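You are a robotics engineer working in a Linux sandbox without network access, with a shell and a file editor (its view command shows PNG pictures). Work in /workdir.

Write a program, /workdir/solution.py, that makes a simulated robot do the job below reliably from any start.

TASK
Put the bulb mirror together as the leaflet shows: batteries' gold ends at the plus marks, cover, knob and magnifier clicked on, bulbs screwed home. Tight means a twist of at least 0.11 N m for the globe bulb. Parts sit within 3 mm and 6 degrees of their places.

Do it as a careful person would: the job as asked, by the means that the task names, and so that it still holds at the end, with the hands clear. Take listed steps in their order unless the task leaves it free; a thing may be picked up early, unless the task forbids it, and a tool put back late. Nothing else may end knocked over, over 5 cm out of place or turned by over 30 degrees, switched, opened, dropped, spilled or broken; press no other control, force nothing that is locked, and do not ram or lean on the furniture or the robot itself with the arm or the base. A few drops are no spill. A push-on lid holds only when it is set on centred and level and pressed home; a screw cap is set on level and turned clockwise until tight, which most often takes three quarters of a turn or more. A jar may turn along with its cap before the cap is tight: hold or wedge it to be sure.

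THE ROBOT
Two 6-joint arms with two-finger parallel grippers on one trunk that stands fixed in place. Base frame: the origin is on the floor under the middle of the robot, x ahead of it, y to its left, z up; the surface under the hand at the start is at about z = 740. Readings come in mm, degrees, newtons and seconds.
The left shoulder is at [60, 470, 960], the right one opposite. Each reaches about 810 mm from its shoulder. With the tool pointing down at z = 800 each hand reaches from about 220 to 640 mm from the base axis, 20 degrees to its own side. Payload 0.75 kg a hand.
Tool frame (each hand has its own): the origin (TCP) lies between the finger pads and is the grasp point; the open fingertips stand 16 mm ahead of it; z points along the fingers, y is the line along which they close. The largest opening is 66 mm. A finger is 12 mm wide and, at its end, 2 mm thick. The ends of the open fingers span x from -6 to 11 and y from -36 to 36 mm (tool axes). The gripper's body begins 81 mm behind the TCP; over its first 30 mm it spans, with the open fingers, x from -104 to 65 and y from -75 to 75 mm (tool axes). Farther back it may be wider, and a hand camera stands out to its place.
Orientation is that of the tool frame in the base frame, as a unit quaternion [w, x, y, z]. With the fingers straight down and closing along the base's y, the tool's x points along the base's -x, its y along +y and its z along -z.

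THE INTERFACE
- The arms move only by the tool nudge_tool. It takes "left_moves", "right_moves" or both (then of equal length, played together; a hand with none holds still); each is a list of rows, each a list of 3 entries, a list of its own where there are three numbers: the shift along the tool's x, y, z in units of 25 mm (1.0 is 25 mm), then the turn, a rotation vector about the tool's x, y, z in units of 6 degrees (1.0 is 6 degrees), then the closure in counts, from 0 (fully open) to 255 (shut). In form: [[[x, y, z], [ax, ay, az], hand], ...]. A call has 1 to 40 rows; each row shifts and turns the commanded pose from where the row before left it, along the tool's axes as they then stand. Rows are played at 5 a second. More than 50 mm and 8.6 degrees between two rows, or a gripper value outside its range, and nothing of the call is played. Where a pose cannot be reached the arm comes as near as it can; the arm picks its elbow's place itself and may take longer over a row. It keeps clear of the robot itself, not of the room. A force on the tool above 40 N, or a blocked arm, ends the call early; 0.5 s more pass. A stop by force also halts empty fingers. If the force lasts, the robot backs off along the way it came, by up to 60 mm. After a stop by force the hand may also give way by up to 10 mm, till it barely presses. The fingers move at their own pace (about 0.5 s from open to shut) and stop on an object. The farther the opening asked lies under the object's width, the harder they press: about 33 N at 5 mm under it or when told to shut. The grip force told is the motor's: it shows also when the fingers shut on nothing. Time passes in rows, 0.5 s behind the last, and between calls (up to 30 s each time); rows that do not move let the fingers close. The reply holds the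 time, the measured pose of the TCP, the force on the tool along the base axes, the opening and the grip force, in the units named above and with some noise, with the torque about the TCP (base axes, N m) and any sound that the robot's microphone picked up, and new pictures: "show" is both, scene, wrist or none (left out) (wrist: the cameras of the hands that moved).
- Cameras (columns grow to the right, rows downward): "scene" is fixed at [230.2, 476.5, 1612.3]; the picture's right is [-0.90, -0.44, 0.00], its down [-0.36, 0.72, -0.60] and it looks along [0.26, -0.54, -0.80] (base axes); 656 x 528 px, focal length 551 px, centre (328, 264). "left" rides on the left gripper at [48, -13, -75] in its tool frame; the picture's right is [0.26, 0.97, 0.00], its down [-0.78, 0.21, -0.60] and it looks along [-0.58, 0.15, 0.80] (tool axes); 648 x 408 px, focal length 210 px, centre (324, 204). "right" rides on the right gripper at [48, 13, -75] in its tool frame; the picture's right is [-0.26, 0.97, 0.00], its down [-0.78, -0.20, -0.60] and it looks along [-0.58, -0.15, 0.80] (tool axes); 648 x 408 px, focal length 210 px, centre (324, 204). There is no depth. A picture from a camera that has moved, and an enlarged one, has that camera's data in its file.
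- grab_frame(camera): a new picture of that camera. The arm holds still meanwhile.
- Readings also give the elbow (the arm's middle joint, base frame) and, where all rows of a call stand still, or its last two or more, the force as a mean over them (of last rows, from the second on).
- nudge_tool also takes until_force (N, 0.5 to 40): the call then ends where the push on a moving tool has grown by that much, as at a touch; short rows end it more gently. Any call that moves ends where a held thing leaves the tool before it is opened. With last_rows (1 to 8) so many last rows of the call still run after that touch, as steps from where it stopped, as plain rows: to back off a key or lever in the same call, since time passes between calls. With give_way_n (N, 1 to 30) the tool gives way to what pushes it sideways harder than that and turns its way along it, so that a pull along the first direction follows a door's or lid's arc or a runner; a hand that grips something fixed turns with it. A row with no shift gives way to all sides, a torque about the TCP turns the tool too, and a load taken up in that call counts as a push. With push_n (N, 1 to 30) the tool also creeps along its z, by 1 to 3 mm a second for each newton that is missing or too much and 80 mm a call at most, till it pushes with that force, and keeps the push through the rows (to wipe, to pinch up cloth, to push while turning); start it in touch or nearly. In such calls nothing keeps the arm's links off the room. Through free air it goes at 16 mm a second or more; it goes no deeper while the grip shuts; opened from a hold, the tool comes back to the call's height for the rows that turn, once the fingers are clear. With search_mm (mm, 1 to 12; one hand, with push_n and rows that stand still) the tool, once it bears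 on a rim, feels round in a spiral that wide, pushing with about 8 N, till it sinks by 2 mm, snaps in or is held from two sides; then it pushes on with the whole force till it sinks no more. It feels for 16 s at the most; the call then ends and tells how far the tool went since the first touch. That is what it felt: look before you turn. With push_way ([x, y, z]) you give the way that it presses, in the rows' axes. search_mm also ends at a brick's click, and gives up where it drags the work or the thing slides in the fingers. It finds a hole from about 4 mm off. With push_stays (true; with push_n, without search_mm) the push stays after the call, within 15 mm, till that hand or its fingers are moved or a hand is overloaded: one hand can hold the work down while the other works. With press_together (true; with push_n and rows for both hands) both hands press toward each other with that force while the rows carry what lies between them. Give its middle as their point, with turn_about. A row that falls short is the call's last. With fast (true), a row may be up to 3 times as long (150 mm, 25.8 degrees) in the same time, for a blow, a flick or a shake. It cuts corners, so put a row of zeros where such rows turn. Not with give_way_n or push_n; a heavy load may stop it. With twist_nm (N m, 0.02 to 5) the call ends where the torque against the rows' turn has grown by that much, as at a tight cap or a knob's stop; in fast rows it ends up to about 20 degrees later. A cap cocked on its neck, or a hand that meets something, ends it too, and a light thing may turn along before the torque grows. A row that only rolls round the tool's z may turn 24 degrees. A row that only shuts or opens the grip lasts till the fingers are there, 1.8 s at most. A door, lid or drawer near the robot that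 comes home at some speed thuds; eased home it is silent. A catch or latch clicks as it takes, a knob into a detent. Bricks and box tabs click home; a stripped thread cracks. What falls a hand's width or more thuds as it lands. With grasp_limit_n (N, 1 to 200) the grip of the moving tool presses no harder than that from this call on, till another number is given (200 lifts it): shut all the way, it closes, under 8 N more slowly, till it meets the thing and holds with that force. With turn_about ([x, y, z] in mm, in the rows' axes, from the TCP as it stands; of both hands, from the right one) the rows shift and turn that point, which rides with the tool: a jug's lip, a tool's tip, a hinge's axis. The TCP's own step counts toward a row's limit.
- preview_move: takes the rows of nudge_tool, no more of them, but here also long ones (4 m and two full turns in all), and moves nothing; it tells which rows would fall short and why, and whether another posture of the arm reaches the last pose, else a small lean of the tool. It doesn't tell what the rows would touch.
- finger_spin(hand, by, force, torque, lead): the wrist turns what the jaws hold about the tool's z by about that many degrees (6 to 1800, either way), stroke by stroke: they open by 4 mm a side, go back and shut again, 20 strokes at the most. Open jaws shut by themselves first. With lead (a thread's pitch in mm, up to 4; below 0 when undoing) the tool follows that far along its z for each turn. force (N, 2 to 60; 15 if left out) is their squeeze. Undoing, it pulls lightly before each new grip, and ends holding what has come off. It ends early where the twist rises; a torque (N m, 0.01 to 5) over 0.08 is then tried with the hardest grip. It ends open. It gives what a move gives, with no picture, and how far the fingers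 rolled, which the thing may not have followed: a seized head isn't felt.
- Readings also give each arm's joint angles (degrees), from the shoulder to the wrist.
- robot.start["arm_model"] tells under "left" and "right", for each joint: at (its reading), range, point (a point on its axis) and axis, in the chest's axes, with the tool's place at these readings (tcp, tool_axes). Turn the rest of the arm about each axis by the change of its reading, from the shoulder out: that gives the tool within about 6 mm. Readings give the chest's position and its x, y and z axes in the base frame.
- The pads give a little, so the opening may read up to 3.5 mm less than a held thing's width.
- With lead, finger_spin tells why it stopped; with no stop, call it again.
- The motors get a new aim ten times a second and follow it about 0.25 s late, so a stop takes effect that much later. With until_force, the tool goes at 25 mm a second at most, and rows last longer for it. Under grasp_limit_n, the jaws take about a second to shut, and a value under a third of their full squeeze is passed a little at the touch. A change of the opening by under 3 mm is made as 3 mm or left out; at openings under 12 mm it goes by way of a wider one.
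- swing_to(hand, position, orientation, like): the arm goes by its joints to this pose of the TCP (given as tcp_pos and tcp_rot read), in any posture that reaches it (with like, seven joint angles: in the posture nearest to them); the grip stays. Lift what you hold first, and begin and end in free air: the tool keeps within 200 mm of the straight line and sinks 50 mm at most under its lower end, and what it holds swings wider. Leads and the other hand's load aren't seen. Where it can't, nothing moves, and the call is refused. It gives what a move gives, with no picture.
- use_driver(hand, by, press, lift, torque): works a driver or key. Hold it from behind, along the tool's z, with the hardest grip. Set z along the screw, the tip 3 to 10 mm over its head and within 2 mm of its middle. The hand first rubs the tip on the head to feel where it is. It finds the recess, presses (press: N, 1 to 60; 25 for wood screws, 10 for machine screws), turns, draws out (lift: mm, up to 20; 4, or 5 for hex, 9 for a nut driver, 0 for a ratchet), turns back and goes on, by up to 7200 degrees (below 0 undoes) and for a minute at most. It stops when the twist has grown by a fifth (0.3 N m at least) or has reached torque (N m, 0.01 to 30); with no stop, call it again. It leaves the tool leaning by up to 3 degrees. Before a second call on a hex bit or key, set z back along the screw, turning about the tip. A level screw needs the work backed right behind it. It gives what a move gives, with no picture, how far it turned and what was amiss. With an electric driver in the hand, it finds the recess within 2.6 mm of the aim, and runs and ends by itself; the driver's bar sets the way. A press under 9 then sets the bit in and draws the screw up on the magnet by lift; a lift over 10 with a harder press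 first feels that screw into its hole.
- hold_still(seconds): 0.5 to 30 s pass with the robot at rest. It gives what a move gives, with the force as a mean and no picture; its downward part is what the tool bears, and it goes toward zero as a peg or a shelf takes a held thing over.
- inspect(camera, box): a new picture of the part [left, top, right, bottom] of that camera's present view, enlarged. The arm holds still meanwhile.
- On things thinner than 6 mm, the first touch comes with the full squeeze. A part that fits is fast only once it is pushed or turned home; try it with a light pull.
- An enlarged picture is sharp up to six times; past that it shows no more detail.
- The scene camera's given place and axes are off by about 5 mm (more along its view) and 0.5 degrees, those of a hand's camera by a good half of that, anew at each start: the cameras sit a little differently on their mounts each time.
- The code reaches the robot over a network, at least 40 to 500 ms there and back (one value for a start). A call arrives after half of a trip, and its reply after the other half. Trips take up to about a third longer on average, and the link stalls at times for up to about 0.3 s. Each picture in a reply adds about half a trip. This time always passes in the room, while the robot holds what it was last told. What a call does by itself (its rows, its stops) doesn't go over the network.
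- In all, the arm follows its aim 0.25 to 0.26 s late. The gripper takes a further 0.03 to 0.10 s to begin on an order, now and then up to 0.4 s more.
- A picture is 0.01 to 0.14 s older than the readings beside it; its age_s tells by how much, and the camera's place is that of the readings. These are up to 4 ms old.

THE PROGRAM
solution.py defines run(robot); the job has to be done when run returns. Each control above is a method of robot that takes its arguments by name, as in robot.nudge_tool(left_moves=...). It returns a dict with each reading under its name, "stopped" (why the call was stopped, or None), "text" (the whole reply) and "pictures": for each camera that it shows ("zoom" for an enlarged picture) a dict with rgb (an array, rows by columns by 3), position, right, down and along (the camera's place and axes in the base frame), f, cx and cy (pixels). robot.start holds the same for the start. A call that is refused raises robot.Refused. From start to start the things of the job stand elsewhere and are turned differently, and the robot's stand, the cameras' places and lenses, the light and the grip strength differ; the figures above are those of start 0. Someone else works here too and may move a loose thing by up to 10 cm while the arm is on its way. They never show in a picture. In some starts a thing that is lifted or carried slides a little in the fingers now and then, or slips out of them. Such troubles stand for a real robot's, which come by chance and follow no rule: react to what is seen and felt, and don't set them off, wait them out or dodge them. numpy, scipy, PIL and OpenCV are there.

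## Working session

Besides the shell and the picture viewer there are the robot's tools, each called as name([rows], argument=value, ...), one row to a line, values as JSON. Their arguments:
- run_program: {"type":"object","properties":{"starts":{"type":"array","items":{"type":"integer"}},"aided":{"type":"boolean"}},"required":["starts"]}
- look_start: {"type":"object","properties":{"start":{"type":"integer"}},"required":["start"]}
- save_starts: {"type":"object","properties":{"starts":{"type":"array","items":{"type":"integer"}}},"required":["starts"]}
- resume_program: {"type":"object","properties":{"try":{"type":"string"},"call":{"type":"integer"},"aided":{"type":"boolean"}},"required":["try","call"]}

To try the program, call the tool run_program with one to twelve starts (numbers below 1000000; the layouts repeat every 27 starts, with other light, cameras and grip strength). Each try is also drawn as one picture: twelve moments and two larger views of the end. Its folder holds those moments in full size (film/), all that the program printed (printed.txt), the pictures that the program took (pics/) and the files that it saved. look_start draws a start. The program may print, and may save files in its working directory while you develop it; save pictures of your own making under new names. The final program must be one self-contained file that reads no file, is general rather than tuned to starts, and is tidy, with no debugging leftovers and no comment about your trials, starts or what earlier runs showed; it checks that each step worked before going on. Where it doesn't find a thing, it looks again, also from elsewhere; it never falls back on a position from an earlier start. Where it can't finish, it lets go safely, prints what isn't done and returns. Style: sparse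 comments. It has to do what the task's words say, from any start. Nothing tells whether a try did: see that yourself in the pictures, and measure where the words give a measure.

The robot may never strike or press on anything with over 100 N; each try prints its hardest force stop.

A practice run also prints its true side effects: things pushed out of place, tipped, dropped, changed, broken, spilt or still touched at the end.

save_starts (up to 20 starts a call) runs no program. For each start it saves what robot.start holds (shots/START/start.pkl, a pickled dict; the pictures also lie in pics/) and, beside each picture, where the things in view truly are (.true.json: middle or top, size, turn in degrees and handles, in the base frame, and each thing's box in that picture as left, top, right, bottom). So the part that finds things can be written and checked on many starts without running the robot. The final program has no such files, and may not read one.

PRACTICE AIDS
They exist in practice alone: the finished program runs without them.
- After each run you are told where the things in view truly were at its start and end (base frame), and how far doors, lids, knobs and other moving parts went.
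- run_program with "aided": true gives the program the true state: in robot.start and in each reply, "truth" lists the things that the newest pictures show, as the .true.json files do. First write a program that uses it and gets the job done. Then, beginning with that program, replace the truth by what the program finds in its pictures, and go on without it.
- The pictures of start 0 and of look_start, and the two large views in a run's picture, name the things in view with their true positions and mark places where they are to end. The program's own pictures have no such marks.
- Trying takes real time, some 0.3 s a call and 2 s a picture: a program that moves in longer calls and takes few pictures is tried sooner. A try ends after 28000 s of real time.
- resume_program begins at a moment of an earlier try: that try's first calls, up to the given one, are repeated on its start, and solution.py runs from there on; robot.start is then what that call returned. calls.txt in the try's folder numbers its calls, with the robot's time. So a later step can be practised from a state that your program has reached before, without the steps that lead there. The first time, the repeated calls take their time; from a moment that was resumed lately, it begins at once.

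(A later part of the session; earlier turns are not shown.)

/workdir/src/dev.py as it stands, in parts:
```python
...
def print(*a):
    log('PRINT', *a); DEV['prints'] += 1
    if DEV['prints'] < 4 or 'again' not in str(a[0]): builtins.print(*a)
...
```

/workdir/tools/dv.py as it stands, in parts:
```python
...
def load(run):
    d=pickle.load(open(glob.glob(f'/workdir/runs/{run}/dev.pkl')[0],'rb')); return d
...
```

```bash
cd /workdir && cat src/c_models.py src/c_parts.py
```

```text
# ---------------------------------------------------------------- shapes

BRIGHTER, DARKER, BLUER = (0.3, 0.35, 0.35), (-0.4, -0.3, -0.3), (-0.3, 0.3, 1.0)


def circle(radius, z=0.0, count=48):
    a = np.linspace(0, 2 * math.pi, count, endpoint=False)
    return np.column_stack([radius * np.cos(a), radius * np.sin(a), np.full(count, z)])


def lathe(*rings):
    return np.vstack([circle(radius, z) for radius, z in rings])


def box(x, y, z):
    return np.array([(a, b, c) for a in x for b in y for c in z], float)


def rounded(x0, x1, y0, y1, radius, z=0.0, spacing=4.0):
    """Points and outward normals round a rectangle with round corners."""
    corners = [(x1 - radius, y1 - radius), (x0 + radius, y1 - radius),
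               (x0 + radius, y0 + radius), (x1 - radius, y0 + radius)]
    points, normals = [], []
    for k, corner in enumerate(corners):
        a, b = np.array([*corner, z]), np.array([*corners[(k + 1) % 4], z])
        for normal in about(EZ, 90 * k + np.arange(0, 91, 22.5)) @ EX:
            points.append(a + radius * normal)
            normals.append(normal)
        for u in np.linspace(0, 1, int(norm(b - a) / spacing) + 2)[1:-1]:
            points.append(a + (b - a) * u + radius * normal)
            normals.append(normal)
    return np.array(points), np.array(normals)


def flat_edge(frame, points, normals, style):
    return apply(frame, points), np.cross(EZ, normals) @ frame[:3, :3].T, style


# The fingers, in the tool's frame, for the +y finger with y counted from its tip.
FINGER_EDGES = [((15.2, 17.4, -19.1), (8.3, 3.5, 14.2), 24), ((5.4, 0.05, 16.7), (0.5, 0.05, 16.7), 5),
                ((-2.9, 0.3, 13.6), (-23.2, 5.8, -44.0), 34)]
FINGER_PIECES = [np.array([(7.9, 0, 16.7), (7.9, 2.8, 16.7), (-2, 0, 16.7), (-2, 2.8, 16.7),
                           (18, 4, -30), (17.5, 22, -30), (-18, 4.5, -30), (-18, 22, -30)]),
                 np.array([(17, 4, -28), (17, 36, -26), (-18, 4.5, -30), (-18, 36, -26),
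                           (24, 8, -50), (23, 50, -42), (27, 8, -80), (27, 75, -80), (-36, 7, -80), (-36, 75, -80)])]


def fingers(width):
    return [(piece + [0, width / 2, 0]) * [1, side, 1] for piece in FINGER_PIECES for side in (1, -1)]


def skin(corners, counts):
    """A grid of points over the faces of a body with these eight corners."""
    shares = box(*[np.linspace(0, 1, count) for count in counts])
    shares = shares[((shares == 0) | (shares == 1)).any(1)]
    weights = np.stack([1 - shares, shares], -1).swapaxes(0, 1)
    return np.einsum("na,nb,nc,abcx->nx", *weights, np.reshape(corners, (2, 2, 2, 3)))


FINGER_SKIN = np.vstack([skin(FINGER_PIECES[0], (11, 3, 2)), skin(box((-22, 22), (4, 42), (-80, -29)), (4, 4, 3))])
BODY_SKIN = np.vstack([skin(box((-32, 32), (-76, 76), (-115, -75)), (4, 10, 2)), skin(box((-110, -35), (-31, 31), (-145, -86)), (6, 4, 2)),
                       skin(box((35, 70), (-32, 32), (-110, -62)), (3, 5, 3)), skin(box((-42, 42), (-42, 42), (-240, -130)), (3, 3, 4))])


def hand_skin(opening):
    finger = FINGER_SKIN + [0, opening / 2, 0]
    return np.vstack([finger, finger * [1, -1, 1], BODY_SKIN])


def finger_edges(width):
    points, ways = [], []
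    for side in (1, -1):
        for a, b, count in FINGER_EDGES:
            points.append((np.linspace(a, b, count) + [0, width / 2, 0]) * [1, side, 1])
            ways.append(np.tile(unit(np.subtract(b, a)) * [side, 1, side], (count, 1)))
    return np.vstack(points), np.vstack(ways)


# The mirror, in its own frame: the origin is the middle of its top face.
MIRROR_TOP = TABLE + 26
SOCKET_TOP = 17.6
LEFT_SOCKETS = [np.array([-118.0, y, 0]) for y in (90, 25, -40)]
RIGHT_SOCKETS = [np.array([118.0, y, 0]) for y in (90, 25, -40)]
SOCKETS = LEFT_SOCKETS + RIGHT_SOCKETS
BAYS = [np.array([x, -92.0, 0]) for x in (-1.5, -58.5)]
KNOB_PEG, MAGNIFIER_PEG = np.array([85.0, -92, 0]), np.array([44.0, -16, 0])
MIRROR_PIECES = [box((-150, 150), (-118, 118), (-26, 0)), box((-90, 30), (-103, -81), (0, 3)),
                 *[socket + lathe((12.5, 0), (12.5, SOCKET_TOP)) for socket in SOCKETS],
                 *[peg + lathe((3, 0), (3, 8)) for peg in (KNOB_PEG, MAGNIFIER_PEG)],
                 *[bay + box((x - 1, x + 1), (-8, 8), (0, 14.6)) for bay in BAYS for x in (-27, 27)],
                 *[bay + box((x - 2, x + 2), (-10, 10), (0, 11)) for bay in BAYS for x in (-18.5, 18.5)]]
BODY_EDGE = rounded(-150, 150, -118, 118, 12.3, spacing=6)
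FRAME_EDGE = rounded(-86, 86, -59, 109, 6.2)
GLASS_EDGE = rounded(-83, 83, -56, 106, 3.2, 0.2, spacing=6)
HOLDER_EDGE = rounded(-90, 30, -103, -81, 2, spacing=5)


def mirror_edges(view, frame):
    eye = apply(inv(frame), view.eye)
    yield flat_edge(frame, *FRAME_EDGE, (None, "white", BLUER))

    points, normals = GLASS_EDGE
    wide = norm(view.project(apply(frame, points + 3 * normals)) - view.project(apply(frame, points)), axis=1) > 4
    yield flat_edge(frame, points[wide], normals[wide], (None, "copper", (1, 0, -1)))

    points, normals = BODY_EDGE
    outward = ((eye - points) * normals).sum(1)
    points = points - 1.6 * np.where((outward < -eye[2])[:, None], normals, EZ)
    yield flat_edge(frame, points[outward < 0], normals[outward < 0], ("white", None, DARKER))
    open_side = outward > 0.35 * eye[2]
    yield flat_edge(frame, points[open_side] - 24.4 * EZ, normals[open_side], ("grey", "other", (-1.5, 1, 0.3)))

    points, normals = HOLDER_EDGE
    far = ((eye - points) * normals).sum(1) < 0
    plain = ~far | ((abs(normals[:, 1]) > 0.99) & (abs(abs(points[:, 0] + 30) - 28.5) < 8))
    yield flat_edge(frame, (points + 3 * np.outer(far, EZ))[plain], normals[plain], ("dark", "white", BRIGHTER))

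    rim = circle(1, 0, 20)
    for socket in SOCKETS:
        if view.f * 25 / norm(eye - socket) > 18:
            yield flat_edge(frame, socket + 12.3 * rim + SOCKET_TOP * EZ, rim, (None, "white", BRIGHTER))


def mirror_probes(view):
    white = view.layer("white")
    copper = cv2.dilate(view.layer("copper"), np.ones((3, 3)))
    face = np.vstack([rounded(-143, 143, -113, 113.5, 10, spacing=14)[0], rounded(-95, 95, -68, 113.5, 6, spacing=14)[0]])
    return [(face, white, 1.0), (rounded(-162, 162, -130, 130, 20, -8, 14)[0], 1 - white, 0.7),
            (rounded(-76, 76, -49, 99, 3, spacing=16)[0], 1 - white, 0.4),
            (rounded(-84.5, 84.5, -57.5, 107.5, 5, spacing=10)[0], copper, 0.5),
            (rounded(-84, 24, -97, -87, 2, 5, spacing=12)[0], 1 - white, 0.3)]


# ---------------------------------------------------------------- the parts

class Kind:
    """A sort of part. Its origin is the point that the pads take, and its z is up once it is fitted.

    pieces: convex bodies with their colours; inside, around: marks for finding it on the table;
    rest: the origin's height over the surface; depth: where along the tool's z the pads take it.
    """

    def __init__(self, name, count, pieces, inside, around, rest, width, depth, turns=(0,), face=None):
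        self.name, self.count, self.pieces, self.inside, self.around = name, count, pieces, inside, around
        self.rest, self.width, self.turns, self.face = rest, width, turns, face
        self.contact = np.array([2.6, 0, depth])
        self.hull = np.vstack([points for points, _ in pieces])
        self.size = norm(self.hull[:, :2], axis=1).max()

    def outlines(self, view, frame):
        nearer = []
        placed = [(apply(frame, points), colour) for points, colour in self.pieces]
        for points, colour in sorted(placed, key=lambda piece: norm(piece[0].mean(0) - view.eye)):
            rim, ways = outline(view, points, max(2, 1.2 * view.scale(points[0])))
            shown = [all(cv2.pointPolygonTest(hull, tuple(pixel), True) < -1 for hull in nearer) for pixel in view.project(rim)]
            nearer.append(cv2.convexHull(view.project(points).astype("f4")))
            if any(shown):
                yield rim[shown], ways[shown], (colour, "other", None)

    def edges(self, view, frame):
        if self.face is None:
            yield from self.outlines(view, frame)
            return
        yield flat_edge(frame, self.face, unit(self.face * [1, 1, 0]), (None, None, None))
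        face = cv2.convexHull(view.project(apply(frame, self.face)).astype("f4"))
        for rim, ways, style in self.outlines(view, frame):
            apart = [cv2.pointPolygonTest(face, tuple(pixel), True) < -3.5 for pixel in view.project(rim)]
            yield rim[apart], ways[apart], style

    def probes(self, view, frame):
        """Marks just inside and outside the part's outline, as it shows at this pose."""
        probes = []
        for rim, ways, (colour, _, _) in self.outlines(view, frame):
            for offsets, layer in (((-1.5, -4), view.layer(colour)), ((1.5, 4), 1 - view.layer(colour))):
                marks = np.vstack([beside(view, rim[::3], ways[::3], mm) for mm in offsets])
                probes.append((apply(inv(frame), marks), layer, len(marks) / 100))
        return probes

    def seek(self, view, guess, slack):
        return search(view, self.probes(view, guess), guess, slack, count=280, rounds=5)

    def fit(self, views, guess, slack, start=None):
        scale = views[-1].scale(guess[:3, 3])
        return Fit(views, self.edges, guess, slack, [int(np.clip(round(mm * scale), 2, 12)) for mm in (2.4, 1.4, 0.9)], start)


def ball(radius, lowest):
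    heights = np.linspace(lowest, radius, 900)
    a = np.arange(900) * math.pi * (3 - 5 ** 0.5)
    ring = np.sqrt(radius ** 2 - heights ** 2)
    return np.vstack([np.column_stack([ring * np.cos(a), ring * np.sin(a), heights]), circle(ring[0], lowest)])


ALONG_X = about(EY, 90).T
GLOBE, BULB_TIP = 19.0, np.array([0, 0, -42.0])
BATTERY = Kind("battery", 2, [(lathe((7, -25), (7, 8)) @ ALONG_X, "navy"), (lathe((7, 8), (7, 23.7)) @ ALONG_X, "gold")],
               [(box((-19, -13, -7, 0), (-2, 2), (0,)), "navy"), (box((13, 16, 19), (-2, 2), (0,)), "gold")],
               rounded(-34, 34, -16, 16, 6, spacing=8)[0], rest=7, width=12.8, depth=12, turns=range(0, 360, 15))
COVER = Kind("cover", 1, [(np.vstack([rounded(-63, 63, -14.5, 14.5, 4, z, 200)[0] for z in (-14, 7.5)]), "salmon")],
             [(rounded(-56, 56, -8, 8, 2, spacing=10)[0], "salmon")],
             rounded(-78, 78, -30, 30, 8, spacing=12)[0], rest=14, width=28.1, depth=9, turns=range(0, 180, 10))
KNOB = Kind("knob", 1, [(lathe((13.6, -10), (14, 4.5), (12.5, 6)), "amber")], [(lathe((4, 0), (9, 0)), "amber")],
            circle(24), rest=10, width=27, depth=11, face=circle(12.7, 6))
MAGNIFIER = Kind("magnifier", 1, [(lathe((27.5, -4), (28, 5), (27, 6)), "steel")], [(lathe((10, 0), (19, 0), (24, 0)), "steel")],
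                 circle(39), rest=14, width=54.5, depth=10, face=circle(26, 6, 72))
BULB = Kind("bulb", 6, [(ball(GLOBE + 0.05, -15), "cream"), (lathe((11.7, -15), (10.1, -20), (7.7, -24.2)), "thing"),
                        (lathe((6.6, -24.2), (6.6, -38.2), (5.3, -40.6), (2.5, -42.4)), "steel")],
            [(lathe((7, 0), (14, 0)), "cream")], circle(33), rest=GLOBE, width=34.5, depth=9)
BARE_GLOBE = Kind("globe", 0, [(ball(GLOBE + 0.05, -GLOBE), "cream")], BULB.inside, BULB.around, GLOBE, 0, 0)
KINDS = (BATTERY, COVER, KNOB, MAGNIFIER, BULB)
LYING, RING_HEIGHT = 73.0, 42.0


def stem_score(view, frames):
    """How well a bulb's neck and cap, at each of these poses, cover what sticks out from its globe."""
    stem = 2 * view.layer("thing") - 1
    globe = apply(frames[0], 1.08 * BARE_GLOBE.hull)
    cv2.fillConvexPoly(stem, cv2.convexHull(view.project(globe).round().astype("i4")), 0)
    inside = np.vstack([circle(r, z, 6) for r, z in ((6, -21), (4, -27), (4, -32), (3, -38))])
    beside = np.vstack([circle(r, z, 8) for r, z in ((13, -29), (12, -37), (3, -48))])
    cover, spill = (view.read(stem * view.free, view.project(apply(frames, points))).mean(1) for points in (inside, beside))
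    return cover - 0.6 * spill


def bulb_guess(view, guess, floor):
    """Fits the globe, then tries the bulb standing in a ring and lying every way."""
    slack = (0.01, 0.01, 0.01, 9, 9, 13)
    guess = pose(place=view.on_plane(view.project(guess[:3, 3]), floor + GLOBE + 9))
    globe = BARE_GLOBE.fit([view], guess, slack, BARE_GLOBE.seek(view, guess, slack))
    centre, doubt = globe.pose[:3, 3], globe.doubt()[2] + 2 + 2 / view.scale(guess[:3, 3]) ** 2
    turns = np.array([about(EZ, yaw) @ about(EY, lean) for yaw in range(0, 360, 6) for lean in (LYING, 88)])
    choices = []
    for height, leans in ((floor + GLOBE, turns), (floor + RING_HEIGHT, np.eye(3)[None])):
        frames = pose(leans, view.on_plane(view.project(centre), height))
        score = stem_score(view, frames) - 0.08 * (angle(leans[:, 2], EZ) > 80) - 0.12 * ((centre[2] - height) / doubt) ** 2
        choices.append((score.max(), frames[score.argmax()]))
    return max(choices, key=lambda choice: choice[0])[1]


def rest_slack(kind, frame):
    """How far a part that lies on a known surface may be off a guess."""
    if kind is BULB:
        return (2, 2, 0.01, 4, 4, 2) if frame[2, 2] > 0.9 else (8, 6, 0.01, 2, 4, 4)
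    return 0.3, 0.3, 8 if len(kind.turns) > 1 else 0.01, 6, 6, 1.2


def spot(view, kinds, floor_under, background):
    """The loose parts in a view, as (kind, pose, score). Those found are left hidden in it."""
    found = []
    for _ in range(2):
        choices, before = [], len(found)
        for kind in kinds:
            marks = [(points, view.layer(colour), 1 / len(kind.inside)) for points, colour in kind.inside]
            marks.append((kind.around, background, 0.8))
            for guess, _ in sweep(view, marks, TABLE + 3 + kind.rest, kind.turns)[:kind.count + 2]:
                place = guess[:3, 3]
                if norm(place - view.eye) > 2.4 * view.f or angle(view.eye - place, EZ) > 58 or agreement(view, marks, guess) < 0.58:
                    continue
                floor = floor_under(place)
                if kind is BULB:
                    guess = start = bulb_guess(view, guess, floor)
                else:
                    guess = pose(guess[:3, :3], view.on_plane(view.project(place), floor + kind.rest))
                    start = kind.seek(view, guess, rest_slack(kind, guess))
                fit = kind.fit([view], guess, rest_slack(kind, guess), start)
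                choices.append((kind, fit, (BARE_GLOBE if kind is BULB else kind).probes(view, fit.pose)))
        while choices:
            scores = [0.75 * agreement(view, probes, fit.pose) + 0.25 * fit.share for _, fit, probes in choices]
            kind, fit, _ = choices.pop(np.argmax(scores))
            if max(scores) > 0.55:
                found.append((kind, fit.pose, max(scores)))
                hide_part(view, kind, fit.pose)
        kinds = [BULB] if any(kind is BULB for kind, _, _ in found[before:]) else []
    return found


def hide_part(view, kind, frame, margin=2):
    for points, _ in kind.pieces:
        view.hide(apply(frame, points), margin)
```

```bash
cd /workdir && cat src/b_view.py; cat tools/dv.py; ls runs | tail -30
```

```text
# ---------------------------------------------------------------- pictures and edge fitting

CELL = 5.0
GROUND = np.stack(np.meshgrid(np.arange(200, 880, CELL), np.arange(-780, 680, CELL), [TABLE], indexing="ij"), -1)[:, :, 0]


def ramp(x, low, high):
    return np.clip((x - low) / (high - low), 0, 1)


def glare(light):
    return ramp(light, 232, 246)


def ground(red, blue, light):
    lit = np.maximum(ramp(light, 25, 45), ramp(red, -0.05, -0.12))
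    return ramp(red, 0.045, 0.02) * ramp(abs(blue), 0.07, 0.04) * lit * (1 - glare(light))


# How like each colour a pixel is, from its redness, blueness and brightness.
COLOURS = {
    "ground": ground,
    "thing": lambda r, b, v: 1 - ground(r, b, v),
    "tray": lambda r, b, v: ramp(r, -0.13, -0.25) * ramp(abs(b), 0.12, 0.06),
    "copper": lambda r, b, v: ramp(r, 0.12, 0.22) * ramp(r - b, 0.22, 0.38) * ramp(b + r, -0.2, -0.08) * ramp(v, 25, 45),
    "white": lambda r, b, v: ramp(r, -0.03, 0.02) * ramp(r - b, 0.26, 0.16) * ramp(v, 95, 135),
    "grey": lambda r, b, v: ramp(r, -0.03, 0.03) * ramp(r - b, 0.3, 0.2),
    "dark": lambda r, b, v: ramp(v, 105, 75) * ramp(r, -0.12, -0.04) * ramp(abs(b), 0.25, 0.15),
    "steel": lambda r, b, v: np.maximum((1 - ground(r, b, v)) * ramp(abs(b), 0.1, 0.06) * ramp(r, 0.2, 0.14), glare(v)),
    "cream": lambda r, b, v: np.maximum(ramp(b, -0.04, -0.08) * ramp(r, 0.26, 0.19) * ramp(b, -0.3, -0.22), glare(v)),
    "salmon": lambda r, b, v: np.maximum(ramp(r + v / 1500, 0.2, 0.27) * ramp(b, -0.03, -0.07) * ramp(b, -0.28, -0.2), glare(v)),
    "amber": lambda r, b, v: np.maximum(ramp(b, -0.1, -0.2) * ramp(b, -0.6, -0.45), glare(v)),
    "navy": lambda r, b, v: ramp(b, 0.08, 0.2),
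    "gold": lambda r, b, v: ramp(b, -0.2, -0.4),
}


class View:
    """A picture with its camera. Colours are told apart against the table's colour."""

    def __init__(self, picture, frame=None, balance=(1, 1, 1)):
        self.frame = self.given(picture) if frame is None else frame
        self.f = picture["f"]
        self.centre = np.array([picture["cx"], picture["cy"]]) - 0.5
        self.raw = picture["rgb"]
        self.height, self.width = self.raw.shape[:2]
        self.image = cv2.GaussianBlur(self.raw.astype("f4"), (0, 0), 0.8)
        self.white = max(228, self.image[..., 1].max())
        self.free = np.ones(self.raw.shape[:2], "f4")
        self.balance, self.layers = np.array(balance, "f4"), {}

    @staticmethod
    def given(picture):
        u, _, v = np.linalg.svd(np.column_stack([picture[k] for k in ("right", "down", "along")]))
        return pose(u @ v, picture["position"])

    @property
    def eye(self):
        return self.frame[:3, 3]

    def depth(self, points):
        return (points - self.eye) @ self.frame[:3, 2]

    def project(self, points):
        local = (points - self.eye) @ self.frame[:3, :3]
        return self.centre + self.f * local[..., :2] / np.maximum(local[..., 2:], 1.0)

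    def ray(self, pixels):
        slant = (np.asarray(pixels, float) - self.centre) / self.f
        return np.concatenate([slant, np.ones_like(slant[..., :1])], -1) @ self.frame[:3, :3].T

    def on_plane(self, pixels, z):
        ray = self.ray(pixels)
        return self.eye + ray * (z - self.eye[2]) / np.minimum(ray[..., 2:], -1e-3)

    @staticmethod
    def read(layer, pixels):
        listed = np.clip(pixels, -9, 9000).astype("f4").reshape(-1, 2)
        padded = np.pad(listed, ((0, -len(listed) % 256 or 256), (0, 0))).reshape(-1, 256, 2)
        values = cv2.remap(layer, padded, None, cv2.INTER_LINEAR, borderValue=0)
        return values.reshape((-1,) + layer.shape[2:])[:len(listed)].reshape(pixels.shape[:-1] + layer.shape[2:])

    def sees(self, points):
        return self.read(self.free, self.project(points)) * (self.depth(points) > 15) > 0.99

    def hide(self, points, margin=2):
        """Leaves the outline of these points out of all fits."""
        points = points[self.depth(points) > 3]
        if len(points) > 2:
            hull = cv2.convexHull(np.clip(self.project(points), -2e4, 2e4).round().astype("i4"))
            cv2.fillConvexPoly(self.free, hull, 0)
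            cv2.polylines(self.free, [hull], True, 0, max(1, int(2 * margin)))

    def hide_all(self, bodies, margin=2):
        for points in bodies:
            self.hide(points, margin)

    def table_colour(self):
        colours = self.read(self.image, self.project(GROUND[GROUND[..., 0] > 350])) + 4
        red = np.log(colours[:, 0] / colours[:, 1])
        colours = colours[(colours[:, 1] > 95) & (colours[:, 1] < 225) & (red > -0.25) & (red < 0.07)]
        return np.median(colours / colours[:, 1:2], axis=0)

    def hues(self, colours):
        """Redness and blueness as log ratios to green, and brightness."""
        logs = np.log((colours + 4) / self.balance)
        return logs[..., 0] - logs[..., 1], logs[..., 2] - logs[..., 1], colours[..., 1] * 255 / self.white

    def likeness(self, colour, colours):
        return COLOURS[colour](*self.hues(colours)) if colour else np.ones(colours.shape[:-1])

    def layer(self, colour):
        if colour not in self.layers:
            self.layers[colour] = self.likeness(colour, self.image).astype("f4")
        return self.layers[colour]

    def scale(self, point):
        """Pixels to the mm at this point."""
        return self.f / max(self.depth(point), 30)


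def outline(view, points, spacing):
    """Evenly spaced points on the outline of a convex body, each with the way the outline runs."""
    pixels = view.project(points)
    ring = cv2.convexHull(pixels.astype("f4"), clockwise=True, returnPoints=False)[:, 0]
    a, b = ring, np.roll(ring, -1)
    lengths = norm(pixels[b] - pixels[a], axis=1) + 1e-6
    ends = np.cumsum(lengths)
    marks = np.linspace(0, ends[-1], int(np.clip(ends[-1] / spacing, 16, 160)), endpoint=False) + 1e-3
    k = np.minimum(np.searchsorted(ends, marks), len(ends) - 1)
    share = 1 - (ends[k] - marks) / lengths[k]
    way = points[b[k]] - points[a[k]]
    return points[a[k]] + way * share[:, None], unit(way)


def across(view, points, ways):
    """Where edge points show in the picture, with the ways along and out of the edge there."""
    pixels = view.project(points)
    along = unit(view.project(points + 0.05 * ways) - pixels)
    return pixels, along, np.column_stack([-along[:, 1], along[:, 0]])


def beside(view, points, ways, mm):
    """Points that show this far outside an edge."""
    pixels, _, out = across(view, points, ways)
    depth = view.depth(points)[:, None]
    return view.eye + view.ray(pixels + mm * out * view.f / depth) * depth


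def find_edges(view, points, ways, style, span):
    """Looks across each model edge for the picture's edge.

    style = (colour inside, colour outside, weights of the step in red, green and blue going out).
    """
    inside, outside, step = style
    pixels, along, out = across(view, points, ways)
    steps = np.arange(-2 * span - 8, 2 * span + 9) / 2
    line = pixels[:, None] + out[:, None] * steps[:, None]
    colours = sum(view.read(view.image, line + k * along[:, None]) for k in (-1.2, 0, 1.2)) / 3
    free = view.read(view.free, line) > 0.99
    change = colours[:, 10:-6] - colours[:, 6:-10]
    contrast = change @ step if step else norm(change, axis=2) / 1.7
    within, beyond = view.likeness(inside, colours), 1.0
    if outside == "other":
        beyond = 1 - 0.9 * np.minimum(within[:, 12:-4], within[:, 15:-1])
    elif outside:
        beyond = view.likeness(outside, colours)
        beyond = np.maximum(beyond[:, 12:-4], beyond[:, 15:-1])
    within = np.maximum.reduce([within[:, 1:-15], within[:, 3:-13], within[:, 5:-11]])
    peak = np.zeros_like(contrast, bool)
    peak[:, 1:-1] = (contrast[:, 1:-1] >= contrast[:, :-2]) & (contrast[:, 1:-1] > contrast[:, 2:])
    offsets = steps[8:-8]
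    score = np.sqrt(np.clip(contrast - 4, 0, 50)) * within * beyond * (1 - 0.45 * (offsets / span) ** 2)
    score *= peak & free[:, 4:-12] & free[:, 12:-4]
    rows, k = np.arange(len(points)), np.clip(score.argmax(1), 1, len(offsets) - 2)
    a, b, c = contrast[rows, k - 1], contrast[rows, k], contrast[rows, k + 1]
    offset = offsets[k] + 0.5 * np.clip(0.5 * (c - a) / np.maximum(2 * b - a - c, 1e-6), -1, 1)
    seen = view.sees(points)
    return pixels + out * offset[:, None], out, seen & (score[rows, k] > 0.8), seen


def spread_of(slack):
    return slack if np.ndim(slack) == 2 else np.diag(np.square(slack, dtype=float))


class Fit:
    """The pose of a model that best lays its edges on those of one or more views.

    slack: how far the guess may be off, in degrees about and mm along the model's axes.
    """

    def __init__(self, views, model, guess, slack, spans=(8, 5, 3, 2), start=None):
        self.pose = guess if start is None else start
        prior = inv(spread_of(slack))
        for span in spans:
            pairs = self._match(views, model, span)
            for _ in range(3):
                slopes, errors = self._errors(pairs)
                weights = 1 / (1 + (errors / (0.3 * span)) ** 2) ** 2
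                self.firmness = 0.35 * (slopes.T * weights) @ slopes / (0.25 * span) ** 2 + prior
                pull = 0.35 * (slopes.T * weights) @ errors / (0.25 * span) ** 2
                pull -= prior @ step_of(inv(guess) @ self.pose)
                self.pose = self.pose @ moved(np.linalg.solve(self.firmness, pull))
        errors = self._errors(pairs)[1]
        self.hits = int((abs(errors) < 0.55 * spans[-1]).sum())
        self.share = self.hits / max(self.seen, 1)

    def _match(self, views, model, span):
        pairs, self.seen = [], 0
        for view in views:
            for points, ways, style in model(view, self.pose):
                if len(points):
                    found, out, good, seen = find_edges(view, points, ways, style, span)
                    self.seen += int(seen.sum())
                    pairs.append((view, apply(inv(self.pose), points[good]), found[good], out[good]))
        return pairs

    def _errors(self, pairs):
        slopes, errors = [np.zeros((0, 6))], [np.zeros(0)]
        for view, local, found, out in pairs:
            points = apply(self.pose, local)
            pixels = view.project(points)
            tilt = -((pixels - view.centre) * out).sum(1, keepdims=True)
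            push = np.hstack([view.f * out, tilt]) / view.depth(points)[:, None]
            push = push @ view.frame[:3, :3].T @ self.pose[:3, :3]
            slopes.append(np.hstack([np.radians(np.cross(local, push)), push]))
            errors.append(((found - pixels) * out).sum(1))
        return np.vstack(slopes), np.concatenate(errors)

    def doubt(self, point=(0, 0, 0)):
        """Spread in mm of a model point, along the model's axes."""
        slope = np.hstack([np.radians(np.cross(np.eye(3), point)).T, np.eye(3)])
        return np.sqrt(np.diag(slope @ inv(self.firmness) @ slope.T))


def search(view, probes, guess, slack, count=500, rounds=6):
    """The pose near the guess at which model points fall best on their colours.

    probes: (points, layer, weight), each layer being 1 on its colour and 0 off it.
    """
    probes = [(points, (2 * layer - 1) * view.free, weight) for points, layer, weight in probes]
    prior = spread_of(slack)
    middle, spread = np.zeros(6), prior
    for _ in range(rounds):
        steps = CHANCE.multivariate_normal(middle, spread, count)
        steps[0] = middle
        poses = guess @ moved(steps)
        score = -0.004 * (steps @ inv(prior) * steps).sum(1)
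        for points, layer, weight in probes:
            score += weight * view.read(layer, view.project(apply(poses, points))).mean(1)
        best = steps[np.argsort(-score)[:count // 14]]
        middle, spread = best.mean(0), 1.3 * np.cov(best.T) + prior * 1e-3
    return poses[score.argmax()]


def agreement(view, probes, frame):
    """How well model points fall on their colours, from -1 to 1. It is less where over a third is hidden."""
    score = shown = total = 0
    for points, layer, weight in probes:
        pixels = view.project(apply(frame, points))
        free = view.read(view.free, pixels)
        score += weight * ((2 * view.read(layer, pixels) - 1) * free).mean()
        shown, total = shown + weight * free.mean(), total + weight
    return score / max(shown, 0.65 * total)


def sweep(view, probes, z, turns):
    """Level poses all over the table at which model points fall well on their colours, best first."""
    places = GROUND + (z - TABLE) * EZ
    maps = [view.read((2 * layer - 1) * view.free, view.project(places)) * (view.depth(places) > 15) for _, layer, _ in probes]
    half = int(max(norm(points[:, :2], axis=1).max() for points, _, _ in probes) / CELL) + 1
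    scores = np.zeros((len(turns),) + places.shape[:2], "f4")
    for score, turn in zip(scores, turns):
        for (points, _, weight), plan in zip(probes, maps):
            kernel = np.zeros((2 * half + 1,) * 2, "f4")
            cells = (points @ about(EZ, turn).T / CELL).round().astype(int) + half
            np.add.at(kernel, (cells[:, 0], cells[:, 1]), weight / len(points))
            score += cv2.filter2D(plan.astype("f4"), -1, kernel, borderType=cv2.BORDER_CONSTANT)
    score = scores.max(0) / sum(weight for _, _, weight in probes) + CHANCE.uniform(0, 1e-4, places.shape[:2])
    peaks = np.argwhere((score == cv2.dilate(score, np.ones((9, 9)))) & (score > 0.1))
    peaks = sorted(map(tuple, peaks), key=lambda peak: -score[peak])
    return [(flat(*places[i, j], turns[scores[:, i, j].argmax()]), score[i, j]) for i, j in peaks]
import pickle,glob,sys,time
for f in sorted(glob.glob('/workdir/src/[a-w]_*.py')): exec(compile(open(f).read(),f,'exec'))
np.set_printoptions(precision=2,suppress=True,linewidth=200)
def load(run):
    d=pickle.load(open(glob.glob(f'/workdir/runs/{run}/dev.pkl')[0],'rb')); return d
def mk(e):
    v=View(dict(rgb=cv2.imdecode(e['rgb'],1),f=e['f'],cx=e['centre'][0]+.5,cy=e['centre'][1]+.5),e['frame'],e['balance'])
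    v.free=(cv2.imdecode(e['free'],0)/255).astype('f4'); v.tool=e['tool']; v.e=e; return v
def canvas(v,scale=1,dim=True):
    im=v.raw.copy()
    if dim: im[v.free==0]=im[v.free==0]//2+np.array([0,0,50],'u1')
    return cv2.resize(im,None,fx=scale,fy=scale,interpolation=cv2.INTER_CUBIC)
def dots(im,v,P,col=(255,0,255),scale=1,r=12):
    for u,s in zip(v.project(P),v.sees(P)):
        if s: cv2.circle(im,tuple((((u+.5)*scale-.5)*16).astype(int)),r,col,-1,16,4)
def draw(im,v,model,T,col=(255,0,255),scale=1):
    for P,W,st in model(v,T):
        if len(P): dots(im,v,P,col,scale)
    return im
def crop(im,v,p,mm,size=260,scale=1):
    u=(v.project(np.array(p,float))+.5)*scale; r=mm*v.f/max(v.depth(np.array(p,float)),20)*scale; k=size/(2*r)
    return cv2.warpAffine(im,np.array([[k,0,size/2-k*u[0]],[0,k,size/2-k*u[1]]]),(size,size),flags=cv2.INTER_CUBIC)
def label(im,t):
    im=np.ascontiguousarray(im); cv2.putText(im,str(t),(3,12),0,.42,(0,0,0),3); cv2.putText(im,str(t),(3,12),0,.42,(255,255,0),1); return im
def sheet(ims,cols,out='/tmp/a.png',scale=1):
    h=max(i.shape[0] for i in ims); w=max(i.shape[1] for i in ims); M=np.zeros((h*((len(ims)+cols-1)//cols),w*cols,3),'u1')
    for k,i in enumerate(ims): M[k//cols*h:k//cols*h+i.shape[0],k%cols*w:k%cols*w+i.shape[1]]=i
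    if scale!=1: M=cv2.resize(M,None,fx=scale,fy=scale,interpolation=cv2.INTER_AREA)
    cv2.imwrite(out,M[...,::-1])
STARTS16=(1,2,3,4,7,8,11,13,16,19,22,25)
def true_pose(t):
    c=np.array(t['centre'],float); n=t['name']
    if n=='battery': return 'battery',flat(*c,t['yaw'])
    if n=='battery cover': return 'cover',flat(*c,t['yaw'])@shift(0,0,3)
    if n=='dimmer knob': return 'knob',flat(*c,0)@shift(0,0,2)
    if n=='round magnifier': return 'magnifier',flat(*c,0)@shift(0,0,4)
    return None,None
NAME={'battery':BATTERY,'battery cover':COVER,'dimmer knob':KNOB,'round magnifier':MAGNIFIER,'globe bulb':BULB}
def centre_of(kind,T): return apply(T,{BULB:(0,0,-11.5),COVER:(0,0,-3),KNOB:(0,0,-2),MAGNIFIER:(0,0,-4)}.get(kind,(0,0,0)))
class FakeR:
    class Refused(Exception): pass
    def __init__(s,k): s.start=pickle.load(open(f'/workdir/shots/{k%27}/start.pkl','rb'))
def relief_pic(b,scale=1):
    r=b.relief(); im=cv2.applyColorMap((255*np.clip((r.close-735)/200,0,1)**.5).astype('u1'),cv2.COLORMAP_TURBO)[...,::-1].copy()
    im[int((b.edge-200)/2.5)]=255
    return np.ascontiguousarray(im[::-1,::-1])
class _U(pickle.Unpickler):
    def persistent_load(self, p):
        return {k.name: k for k in KINDS}[p[1]] if p[0] == 'kind' else self.r if p[0] == 'spy' else globals()[p[1]]
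def cks(run): return sorted(int(f.split('_')[-1][:-4]) for f in glob.glob(f'/workdir/runs/{run}/ck_*'))
def ck(run,n):
    n=max(k for k in cks(run) if k<=n); u=_U(open(f'/workdir/runs/{run}/ck_{n}.pkl','rb')); u.r=FakeR(0); u.r.start=pickle.load(open(f'/workdir/runs/{run}/start.pkl','rb'))
    job=u.load(); job.rig.left.errors, job.rig.right.errors = job.rig.state[Rig.LEFT], job.rig.state[Rig.RIGHT]; return job
015_start0
016_start1
016_start11
016_start13
016_start16
016_start19
016_start2
016_start22
016_start25
016_start3
016_start4
016_start7
016_start8
017_start0
018_start0
019_start0
019_start7
019_start8
020_start0
020_start10
020_start11
020_start12
020_start2
020_start3
020_start4
020_start5
020_start6
020_start7
020_start8
020_start9
```

```bash
cd /workdir && ls shots/1 shots/1/pics; python - <<'E'
import json,glob
for k in (1,4,16):
    t=json.load(open(glob.glob(f'/workdir/shots/{k}/pics/*scene.true.json')[0]))
    t=t if isinstance(t,list) else t.get('things',t)
    print(k)
    for x in t: print('  ',x['name'],x.get('centre'),x.get('size'),x.get('yaw'),x.get('tilt'))
E
python - <<'E'
import cv2,numpy as np,glob
ims=[cv2.imread(glob.glob(f'/workdir/shots/{k}/pics/*scene.png')[0]) for k in (1,4,16)]
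ims=[cv2.resize(i[60:420,0:420],None,fx=1.3,fy=1.3,interpolation=cv2.INTER_CUBIC) for i in ims]
cv2.imwrite('/tmp/a.png',np.hstack(ims))
E
```

```text
shots/1:
pics
start.pkl

shots/1/pics:
000_left.json
000_left.png
000_left.true.json
000_right.json
000_right.png
000_right.true.json
000_scene.json
000_scene.png
000_scene.true.json
1
   bulb mirror [523.0, -117.0, 762.0] [300.0, 236.0, 44.0] -88.0 0
   battery [341.0, 103.0, 747.0] [50.0, 14.0, 14.0] 105.0 0
   battery [488.0, 329.0, 747.0] [50.0, 14.0, 14.0] -24.0 11
   battery cover [441.0, 201.0, 756.0] [126.0, 29.0, 22.0] -88.0 0
   dimmer knob [463.0, -359.0, 753.0] [28.0, 27.0, 16.0] -36.0 0
   round magnifier [436.0, -557.0, 750.0] [56.0, 55.0, 20.0] -30.0 0
   globe bulb [754.0, 319.0, 755.0] [38.0, 38.0, 61.0] -142.0 72
   globe bulb [608.0, 217.0, 765.0] [38.0, 38.0, 61.0] 13.0 93
   globe bulb [577.0, 60.0, 755.0] [38.0, 38.0, 61.0] -92.0 73
   globe bulb [508.0, -345.0, 760.0] [38.0, 38.0, 61.0] -154.0 73
   globe bulb [477.0, -421.0, 760.0] [38.0, 38.0, 61.0] -144.0 73
   globe bulb [647.0, -609.0, 755.0] [38.0, 38.0, 61.0] 68.0 72
   battery tray [536.0, 204.0, 749.0] [210.0, 260.0, 19.0] -88.0 0
   bulb tray [501.0, -413.0, 749.0] [210.0, 260.0, 19.0] -90.0 0
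4
   bulb mirror [538.0, -70.0, 762.0] [300.0, 236.0, 44.0] 87.0 0
   battery [342.0, 87.0, 747.0] [50.0, 14.0, 14.0] -156.0 0
   battery [493.0, 233.0, 752.0] [50.0, 14.0, 14.0] 151.0 11
   battery cover [427.0, 231.0, 756.0] [126.0, 29.0, 22.0] -90.0 0
   dimmer knob [486.0, -352.0, 753.0] [28.0, 27.0, 16.0] -78.0 0
   round magnifier [373.0, -529.0, 750.0] [56.0, 55.0, 20.0] 53.0 0
   globe bulb [547.0, 314.0, 760.0] [38.0, 38.0, 61.0] -35.0 73
   globe bulb [660.0, 292.0, 759.0] [38.0, 38.0, 61.0] 37.0 92
   globe bulb [539.0, 158.0, 760.0] [38.0, 38.0, 61.0] 112.0 73
   globe bulb [541.0, -349.0, 775.0] [38.0, 38.0, 61.0] -78.0 0
   globe bulb [529.0, -427.0, 760.0] [38.0, 38.0, 61.0] -12.0 73
   globe bulb [587.0, -550.0, 755.0] [38.0, 38.0, 61.0] -119.0 73
   battery tray [522.0, 231.0, 749.0] [210.0, 260.0, 19.0] -90.0 0
   bulb tray [511.0, -423.0, 749.0] [210.0, 260.0, 19.0] -78.0 0
16
   bulb mirror [501.0, -134.0, 762.0] [300.0, 236.0, 44.0] 177.0 0
   battery [407.0, 72.0, 747.0] [50.0, 14.0, 14.0] 124.0 0
   battery [498.0, 243.0, 752.0] [50.0, 14.0, 14.0] 160.0 11
   battery cover [430.0, 230.0, 756.0] [126.0, 29.0, 22.0] -90.0 0
   dimmer knob [433.0, -372.0, 753.0] [28.0, 27.0, 16.0] 33.0 0
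   round magnifier [371.0, -542.0, 750.0] [56.0, 55.0, 20.0] -80.0 0
   globe bulb [719.0, 323.0, 755.0] [38.0, 38.0, 61.0] -121.0 72
   globe bulb [579.0, 207.0, 760.0] [38.0, 38.0, 61.0] -2.0 73
   globe bulb [554.0, 82.0, 755.0] [38.0, 38.0, 61.0] 112.0 73
   globe bulb [551.0, -330.0, 761.0] [38.0, 38.0, 61.0] -51.0 80
   globe bulb [569.0, -411.0, 775.0] [38.0, 38.0, 61.0] -92.0 0
   globe bulb [562.0, -563.0, 755.0] [38.0, 38.0, 61.0] -60.0 73
   battery tray [525.0, 230.0, 749.0] [210.0, 260.0, 19.0] -90.0 0
   bulb tray [524.0, -409.0, 749.0] [210.0, 260.0, 19.0] -92.0 0
```

View /tmp/a.png

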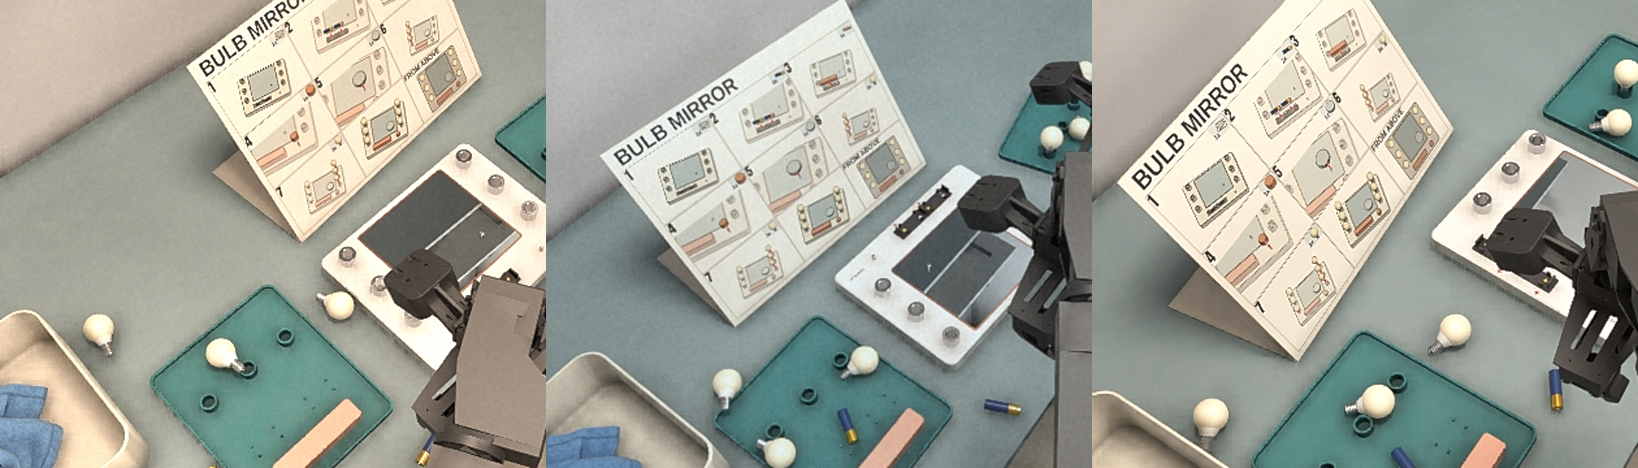

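```bash
cd /workdir && grep -n "66[0-9]\.\|PRINT" runs/020_start4/log.txt | grep "pickup\|PRINT" | head -20; n=$(grep -n "pickup.*\[66[0-9]" runs/020_start4/log.txt | head -1 | cut -d: -f1); sed -n "$n,+48p" runs/020_start4/log.txt | cut -c1-260; cat tools/plansim.py
```

```text
82:[131 304] PRINT the left hand missed its grip; trying again
87:[134 312] PRINT the cover is not where it was; trying again
176:[289 554] PRINT the mirror is not where it was; trying again
287:[554 1037] pickup right bulb 1 cost 9.9 left [668.2 281.7 757.6] tilt 13 q [-18. 76. 152. 4. 63. -138.]
290:[558 1052] pickup right bulb 1 cost 9.6 left [666.7 282.3 757.7] tilt 15 q [-19. 74. 147. 5. 58. -151.]
292:[565 1063] PRINT the left hand missed its grip; trying again
294:[565 1063] pickup right bulb 1 cost 9.5 left [666.7 282.3 757.7] tilt 15 q [-19. 75. 150. 5. 60. 29.]
297:[568 1072] pickup right bulb 1 cost 10.7 left [669.1 282.4 758.1] tilt 12 q [-18. 78. 155. 5. 65. -112.]
299:[576 1093] PRINT the left hand missed its grip; trying again
301:[576 1093] pickup right bulb 1 cost 11.7 left [669.1 282.4 758.1] tilt 12 q [-19. 78. 157. 5. 65. 68.]
304:[579 1129] pickup right bulb 1 cost 11.6 left [669.9 281. 758.2] tilt 17 q [-20. 75. 148. 9. 57. 50.]
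307:[587 1141] PRINT the left hand missed its grip; trying again
325:[616 1200] PRINT the left hand missed its grip; trying again
336:[627 1217] PRINT the mirror is not where it was; trying again
342:[631 1229] PRINT the mirror is not where it was; trying again
348:[635 1242] PRINT the mirror is not where it was; trying again
354:[639 1254] PRINT the mirror is not where it was; trying again
360:[643 1266] PRINT the mirror is not where it was; trying again
369:[656 1299] PRINT right bulb 1 did not enter; trying again
373:[657 1301] PRINT the mirror is not where it was; trying again
[554 1037] pickup right bulb 1 cost 9.9 left [668.2 281.7 757.6] tilt 13 q [-18. 76. 152. 4. 63. -138.]
[557 1052] loose bu(667,282)
[558 1052] fit bulb share 0.74 hits 132 change [-0.3 0.6 0. 0.2 0. 0. ] true-est [1. 1.1 1.4] tilt 92/89
[558 1052] pickup right bulb 1 cost 9.6 left [666.7 282.3 757.7] tilt 15 q [-19. 74. 147. 5. 58. -151.]
[564 1061] settle x3 z 765.9 elbow 147 tilt 15 off [2.2 -1.6 5.9] F [-1.7 0.6 17.5] w 51.0
[565 1063] PRINT the left hand missed its grip; trying again
[565 1063] FETCH right bulb 1
[565 1063] pickup right bulb 1 cost 9.5 left [666.7 282.3 757.7] tilt 15 q [-19. 75. 150. 5. 60. 29.]
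[567 1072] loose bu(667,282)
[568 1072] fit bulb share 0.60 hits 110 change [0.5 6.5 0. -0.4 1.8 1.5] true-est [0.5 1. -0.3] tilt 91/96
[568 1072] pickup right bulb 1 cost 10.7 left [669.1 282.4 758.1] tilt 12 q [-18. 78. 155. 5. 65. -112.]
[573 1084] settle x2 z 766.8 elbow 154 tilt 12 off [-0.3 0.8 0.4] F [-3.7 1.1 18. ] w 52.2
[576 1093] PRINT the left hand missed its grip; trying again
[576 1093] FETCH right bulb 1
[576 1093] pickup right bulb 1 cost 11.7 left [669.1 282.4 758.1] tilt 12 q [-19. 78. 157. 5. 65. 68.]
[578 1129] loose bu(669,282)
[579 1129] fit bulb share 0.59 hits 109 change [2.2 1.5 0. -0.3 -0.3 1.6] true-est [1.3 1.2 -1.7] tilt 90/97
[579 1129] pickup right bulb 1 cost 11.6 left [669.9 281. 758.2] tilt 17 q [-20. 75. 148. 9. 57. 50.]
[583 1137] settle x1 z 767.0 elbow 149 tilt 17 off [-0.5 -0.5 2.3] F [-15.6 5.7 14.3] w 51.5
[584 1138] text: nudge_tool stopped in row 1 (left hand): the force on the tool passed its limit at 40 N (the readings are from after the stop)
[587 1141] PRINT the left hand missed its grip; trying again
[587 1141] FETCH right bulb 1
[587 1141] SURVEY bulb
[589 1146] loose bu(672,281)
[590 1147] pickup right bulb 1 cost 10.3 left [672.2 280.8 758.3] tilt 12 q [-18. 79. 158. 4. 66. -138.]
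[592 1157] loose bu(672,281)
[593 1157] fit bulb share 0.82 hits 147 change [0.1 0.7 0. 0.1 0. 0.1] true-est [1.7 0.6 0.5] tilt 88/86
[593 1157] pickup right bulb 1 cost 10.8 left [672.1 281.2 758.3] tilt 20 q [-20. 72. 143. 9. 51. -6.]
[599 1170] settle x3 z 767.6 elbow 143 tilt 20 off [-0.9 1.4 -2.2] F [0.4 0.1 -3.5] w 51.0
[602 1173] fit bulb held share 0.52 hits 78 change [4.3 -1.4 -0.7 -3.2 0.3 1.2] true-est [0.4 -0.4 0.1] tilt 89/85
[602 1173] INSERT left right bulb 1
[602 1173] LAY_DOWN left 
[606 1186] FETCH right bulb 1
[606 1186] pickup right bulb 1 cost 1.5 left [467. 407.8 758. ] tilt 40 q [-29. 47. 80. 58. 49. 45.]
[608 1191] loose bu(467,409)
[609 1191] fit bulb share 0.75 hits 125 change [0.2 -3.7 -0. -0.3 -0. 0.3] true-est [1.3 0.1 1. ] tilt 80/78
[609 1191] pickup right bulb 1 cost 1.6 left [467.1 408.6 757.4] tilt 42 q [-29. 49. 82. 57. 53. 43.]
[615 1199] settle x3 z 762.3 elbow 83 tilt 42 off [2.5 -1.6 6.7] F [3. -2.2 -3.2] w 51.0
[616 1200] PRINT the left hand missed its grip; trying again
[616 1200] FETCH right bulb 1
[616 1200] pickup right bulb 1 cost 3.6 left [467.1 408.6 757.4] tilt 38 q [-28. 47. 82. 53. 50. 47.]
[618 1203] loose bu(467,408)
[619 1203] fit bulb share 0.80 hits 135 change [0.2 -4. -0. -0.3 -0.1 0.2] true-est [1.3 0.4 1.3] tilt 80/78
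[619 1203] pickup right bulb 1 cost 3.6 left [467.1 408.3 757.2] tilt 38 q [-28. 47. 82. 53. 50. 47.]
[623 1210] settle x1 z 762.7 elbow 82 tilt 38 off [-0.8 0.1 -2.1] F [0.1 0. 1.5] w 51.0
[626 1212] fit bulb held share 0.75 hits 109 change [0.8 0. -1.5 -0.7 0.2 0.1] true-est [1.3 -0.1 0.9] tilt 80/77
[626 1212] INSERT left right bulb 1
[627 1217] mirror l share 0.69 hits 81 innov [-0.4 0.1 -0.1 -2. 0.1 -0.2] M [390.4 -128.8 82.4] true [393.0, -128.0, 82.0]
[627 1217] mirror l share 0.70 hits 83 innov [-0.4 0. -0. -2.1 0. -0.3] M [390.4 -128.8 82.4] true [393.0, -128.0, 82.0]
exec(open('/workdir/tools/dv.py').read())
B=pickle.load(open('/workdir/tools/benches.pkl','rb'))
KN={k.name:k for k in KINDS}
def bench_of(k):
    e=B[k]; rig=Rig(FakeR(k)); rig.state[:]=e['state']; b=Bench(rig)
    b.loose=[Part(KN[n],T,bl) for n,T,bl in e['loose']]; b.trays=e['trays']; b.edge=e['edge']; b.strange=e['strange']; return b
def tilt(T): return angle(T[:3,2],-EZ)
if __name__=='__main__':
  for k in map(int,sys.argv[1:]):
    b=bench_of(k); rig=b.rig; P=Planner(b); t0=time.time(); out=[f'start {k} edge {b.edge:.0f} M {rig.state[42:].round()}']
    try:
      for step in b.steps:
        for _ in range(4):
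            c=P.pull_into_reach(step)
            if not c: break
            rig.state[42:]=c[2]; out.append(f'PULL {c[0].side[0]} t{tilt(c[1][0]):.0f} -> {c[2].round()} d={P.discomfort(c[2][None],step)[0]:.1f}')
        for seat in sorted(step,key=lambda s:-P.stretch(P.entry(s)[:3,3]).min()):
            for _ in range(4):
                parts=[p for p in b.loose if p.kind is seat.kind]
                tot,arm,part,G=P.pickup(seat,parts,rig.arms)
                if tot>11:
                    c=P.pull_aside(step,seat,parts,tot)
                    if c: rig.state[42:]=c[2]; out.append(f'ASIDE {tot:.0f} {c[0].side[0]} -> {c[2].round()}'); continue
                if tot>=HOPELESS: raise Trouble(f'no way {seat.name} {[p.place.round() for p in parts]}')
                cp=effort(arm,G[None],b.relief(but=part),gape(part.kind))[0]
                b.loose.remove(part); arm.load=Part(part.kind,inv(G)@part.pose)
                c,F=P.fitting(arm,seat,arm.load.pose[None],b.relief())
                if c[0]>5:
                    c2,F2=P.laying(arm,seat)
                    if c2<c[0]:
                        b.loose.append(Part(part.kind,F2@arm.load.pose)); arm.load=None; out.append(f'[relay {part.kind.name} {arm.side[0]} {cp:.1f}/{c2:.1f} {part.place[:2].round()}->{F2[:2,3].round()}]'); continue
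                s=f'{seat.kind.name[:2]}{arm.side[0].upper()} {cp:.0f}/{c[0]:.0f} t{tilt(F[0]):.0f}'
                arm.load=None; seat.filled=True
                if seat.kind is BULB:
                    a,w=P.screwing(seat); s+=f' s{a.side[0]}{angle(w,-EZ):.0f}'
                seat.done=True; out.append(s); break
            else: raise Trouble('loop')
    except Trouble as e: out.append('TROUBLE '+str(e))
    print(' | '.join(out),f'{time.time()-t0:.0f}s',flush=True)
```

```bash
cd /workdir && ls runs/020_start4 | grep -v "^ck_"; ls runs/020_start4/pics | grep png | tail -42 | tr '\n' ' '; sed -n '555,590p' runs/020_start4/calls.txt | cut -c1-200; ls runs/020_start4/film
```

```text
calls.txt
dev.pkl
film
film.png
log.txt
pics
printed.txt
solution.py
start.pkl
648_left.png 655_zoom.png 662_left.png 663_zoom.png 665_left.png 672_left.png 673_zoom.png 675_left.png 680_zoom.png 681_left.png 683_scene.png 684_zoom.png 685_left.png 687_scene.png 688_zoom.png 689_left.png 691_scene.png 692_zoom.png 693_left.png 695_scene.png 696_zoom.png 697_left.png 699_scene.png 700_zoom.png 701_left.png 702_zoom.png 711_left.png 713_scene.png 714_zoom.png 715_left.png 717_scene.png 718_zoom.png 719_left.png 721_scene.png 722_zoom.png 723_left.png 725_scene.png 726_zoom.png 727_left.png 729_scene.png 730_zoom.png 731_left.png 555 1040.8 s nudge_tool
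556 1045.8 s nudge_tool
557 1052.0 s nudge_tool
558 1052.3 s inspect
559 1054.9 s nudge_tool
560 1057.1 s nudge_tool
561 1058.3 s nudge_tool
562 1059.1 s nudge_tool
563 1059.9 s nudge_tool
564 1061.1 s nudge_tool
565 1062.7 s nudge_tool
566 1065.3 s nudge_tool
567 1072.2 s nudge_tool
568 1072.5 s inspect
569 1075.2 s nudge_tool
570 1081.0 s nudge_tool
571 1082.2 s nudge_tool
572 1083.0 s nudge_tool
573 1083.8 s nudge_tool
574 1089.4 s nudge_tool
575 1091.2 s nudge_tool
576 1092.8 s nudge_tool
577 1122.3 s nudge_tool
578 1129.2 s nudge_tool
579 1129.6 s inspect
580 1132.4 s nudge_tool
581 1134.8 s nudge_tool
582 1136.0 s nudge_tool
583 1136.8 s nudge_tool
584 1137.6 s nudge_tool
585 1138.6 s nudge_tool
586 1140.2 s nudge_tool
587 1141.0 s swing_to
588 1142.0 s nudge_tool
589 1145.9 s nudge_tool
590 1147.0 s nudge_tool
00_0s.png
01_54s.png
02_122s.png
03_199s.png
04_320s.png
05_497s.png
06_729s.png
07_898s.png
08_1122s.png
09_1248s.png
10_1318s.png
11_1375s.png
```

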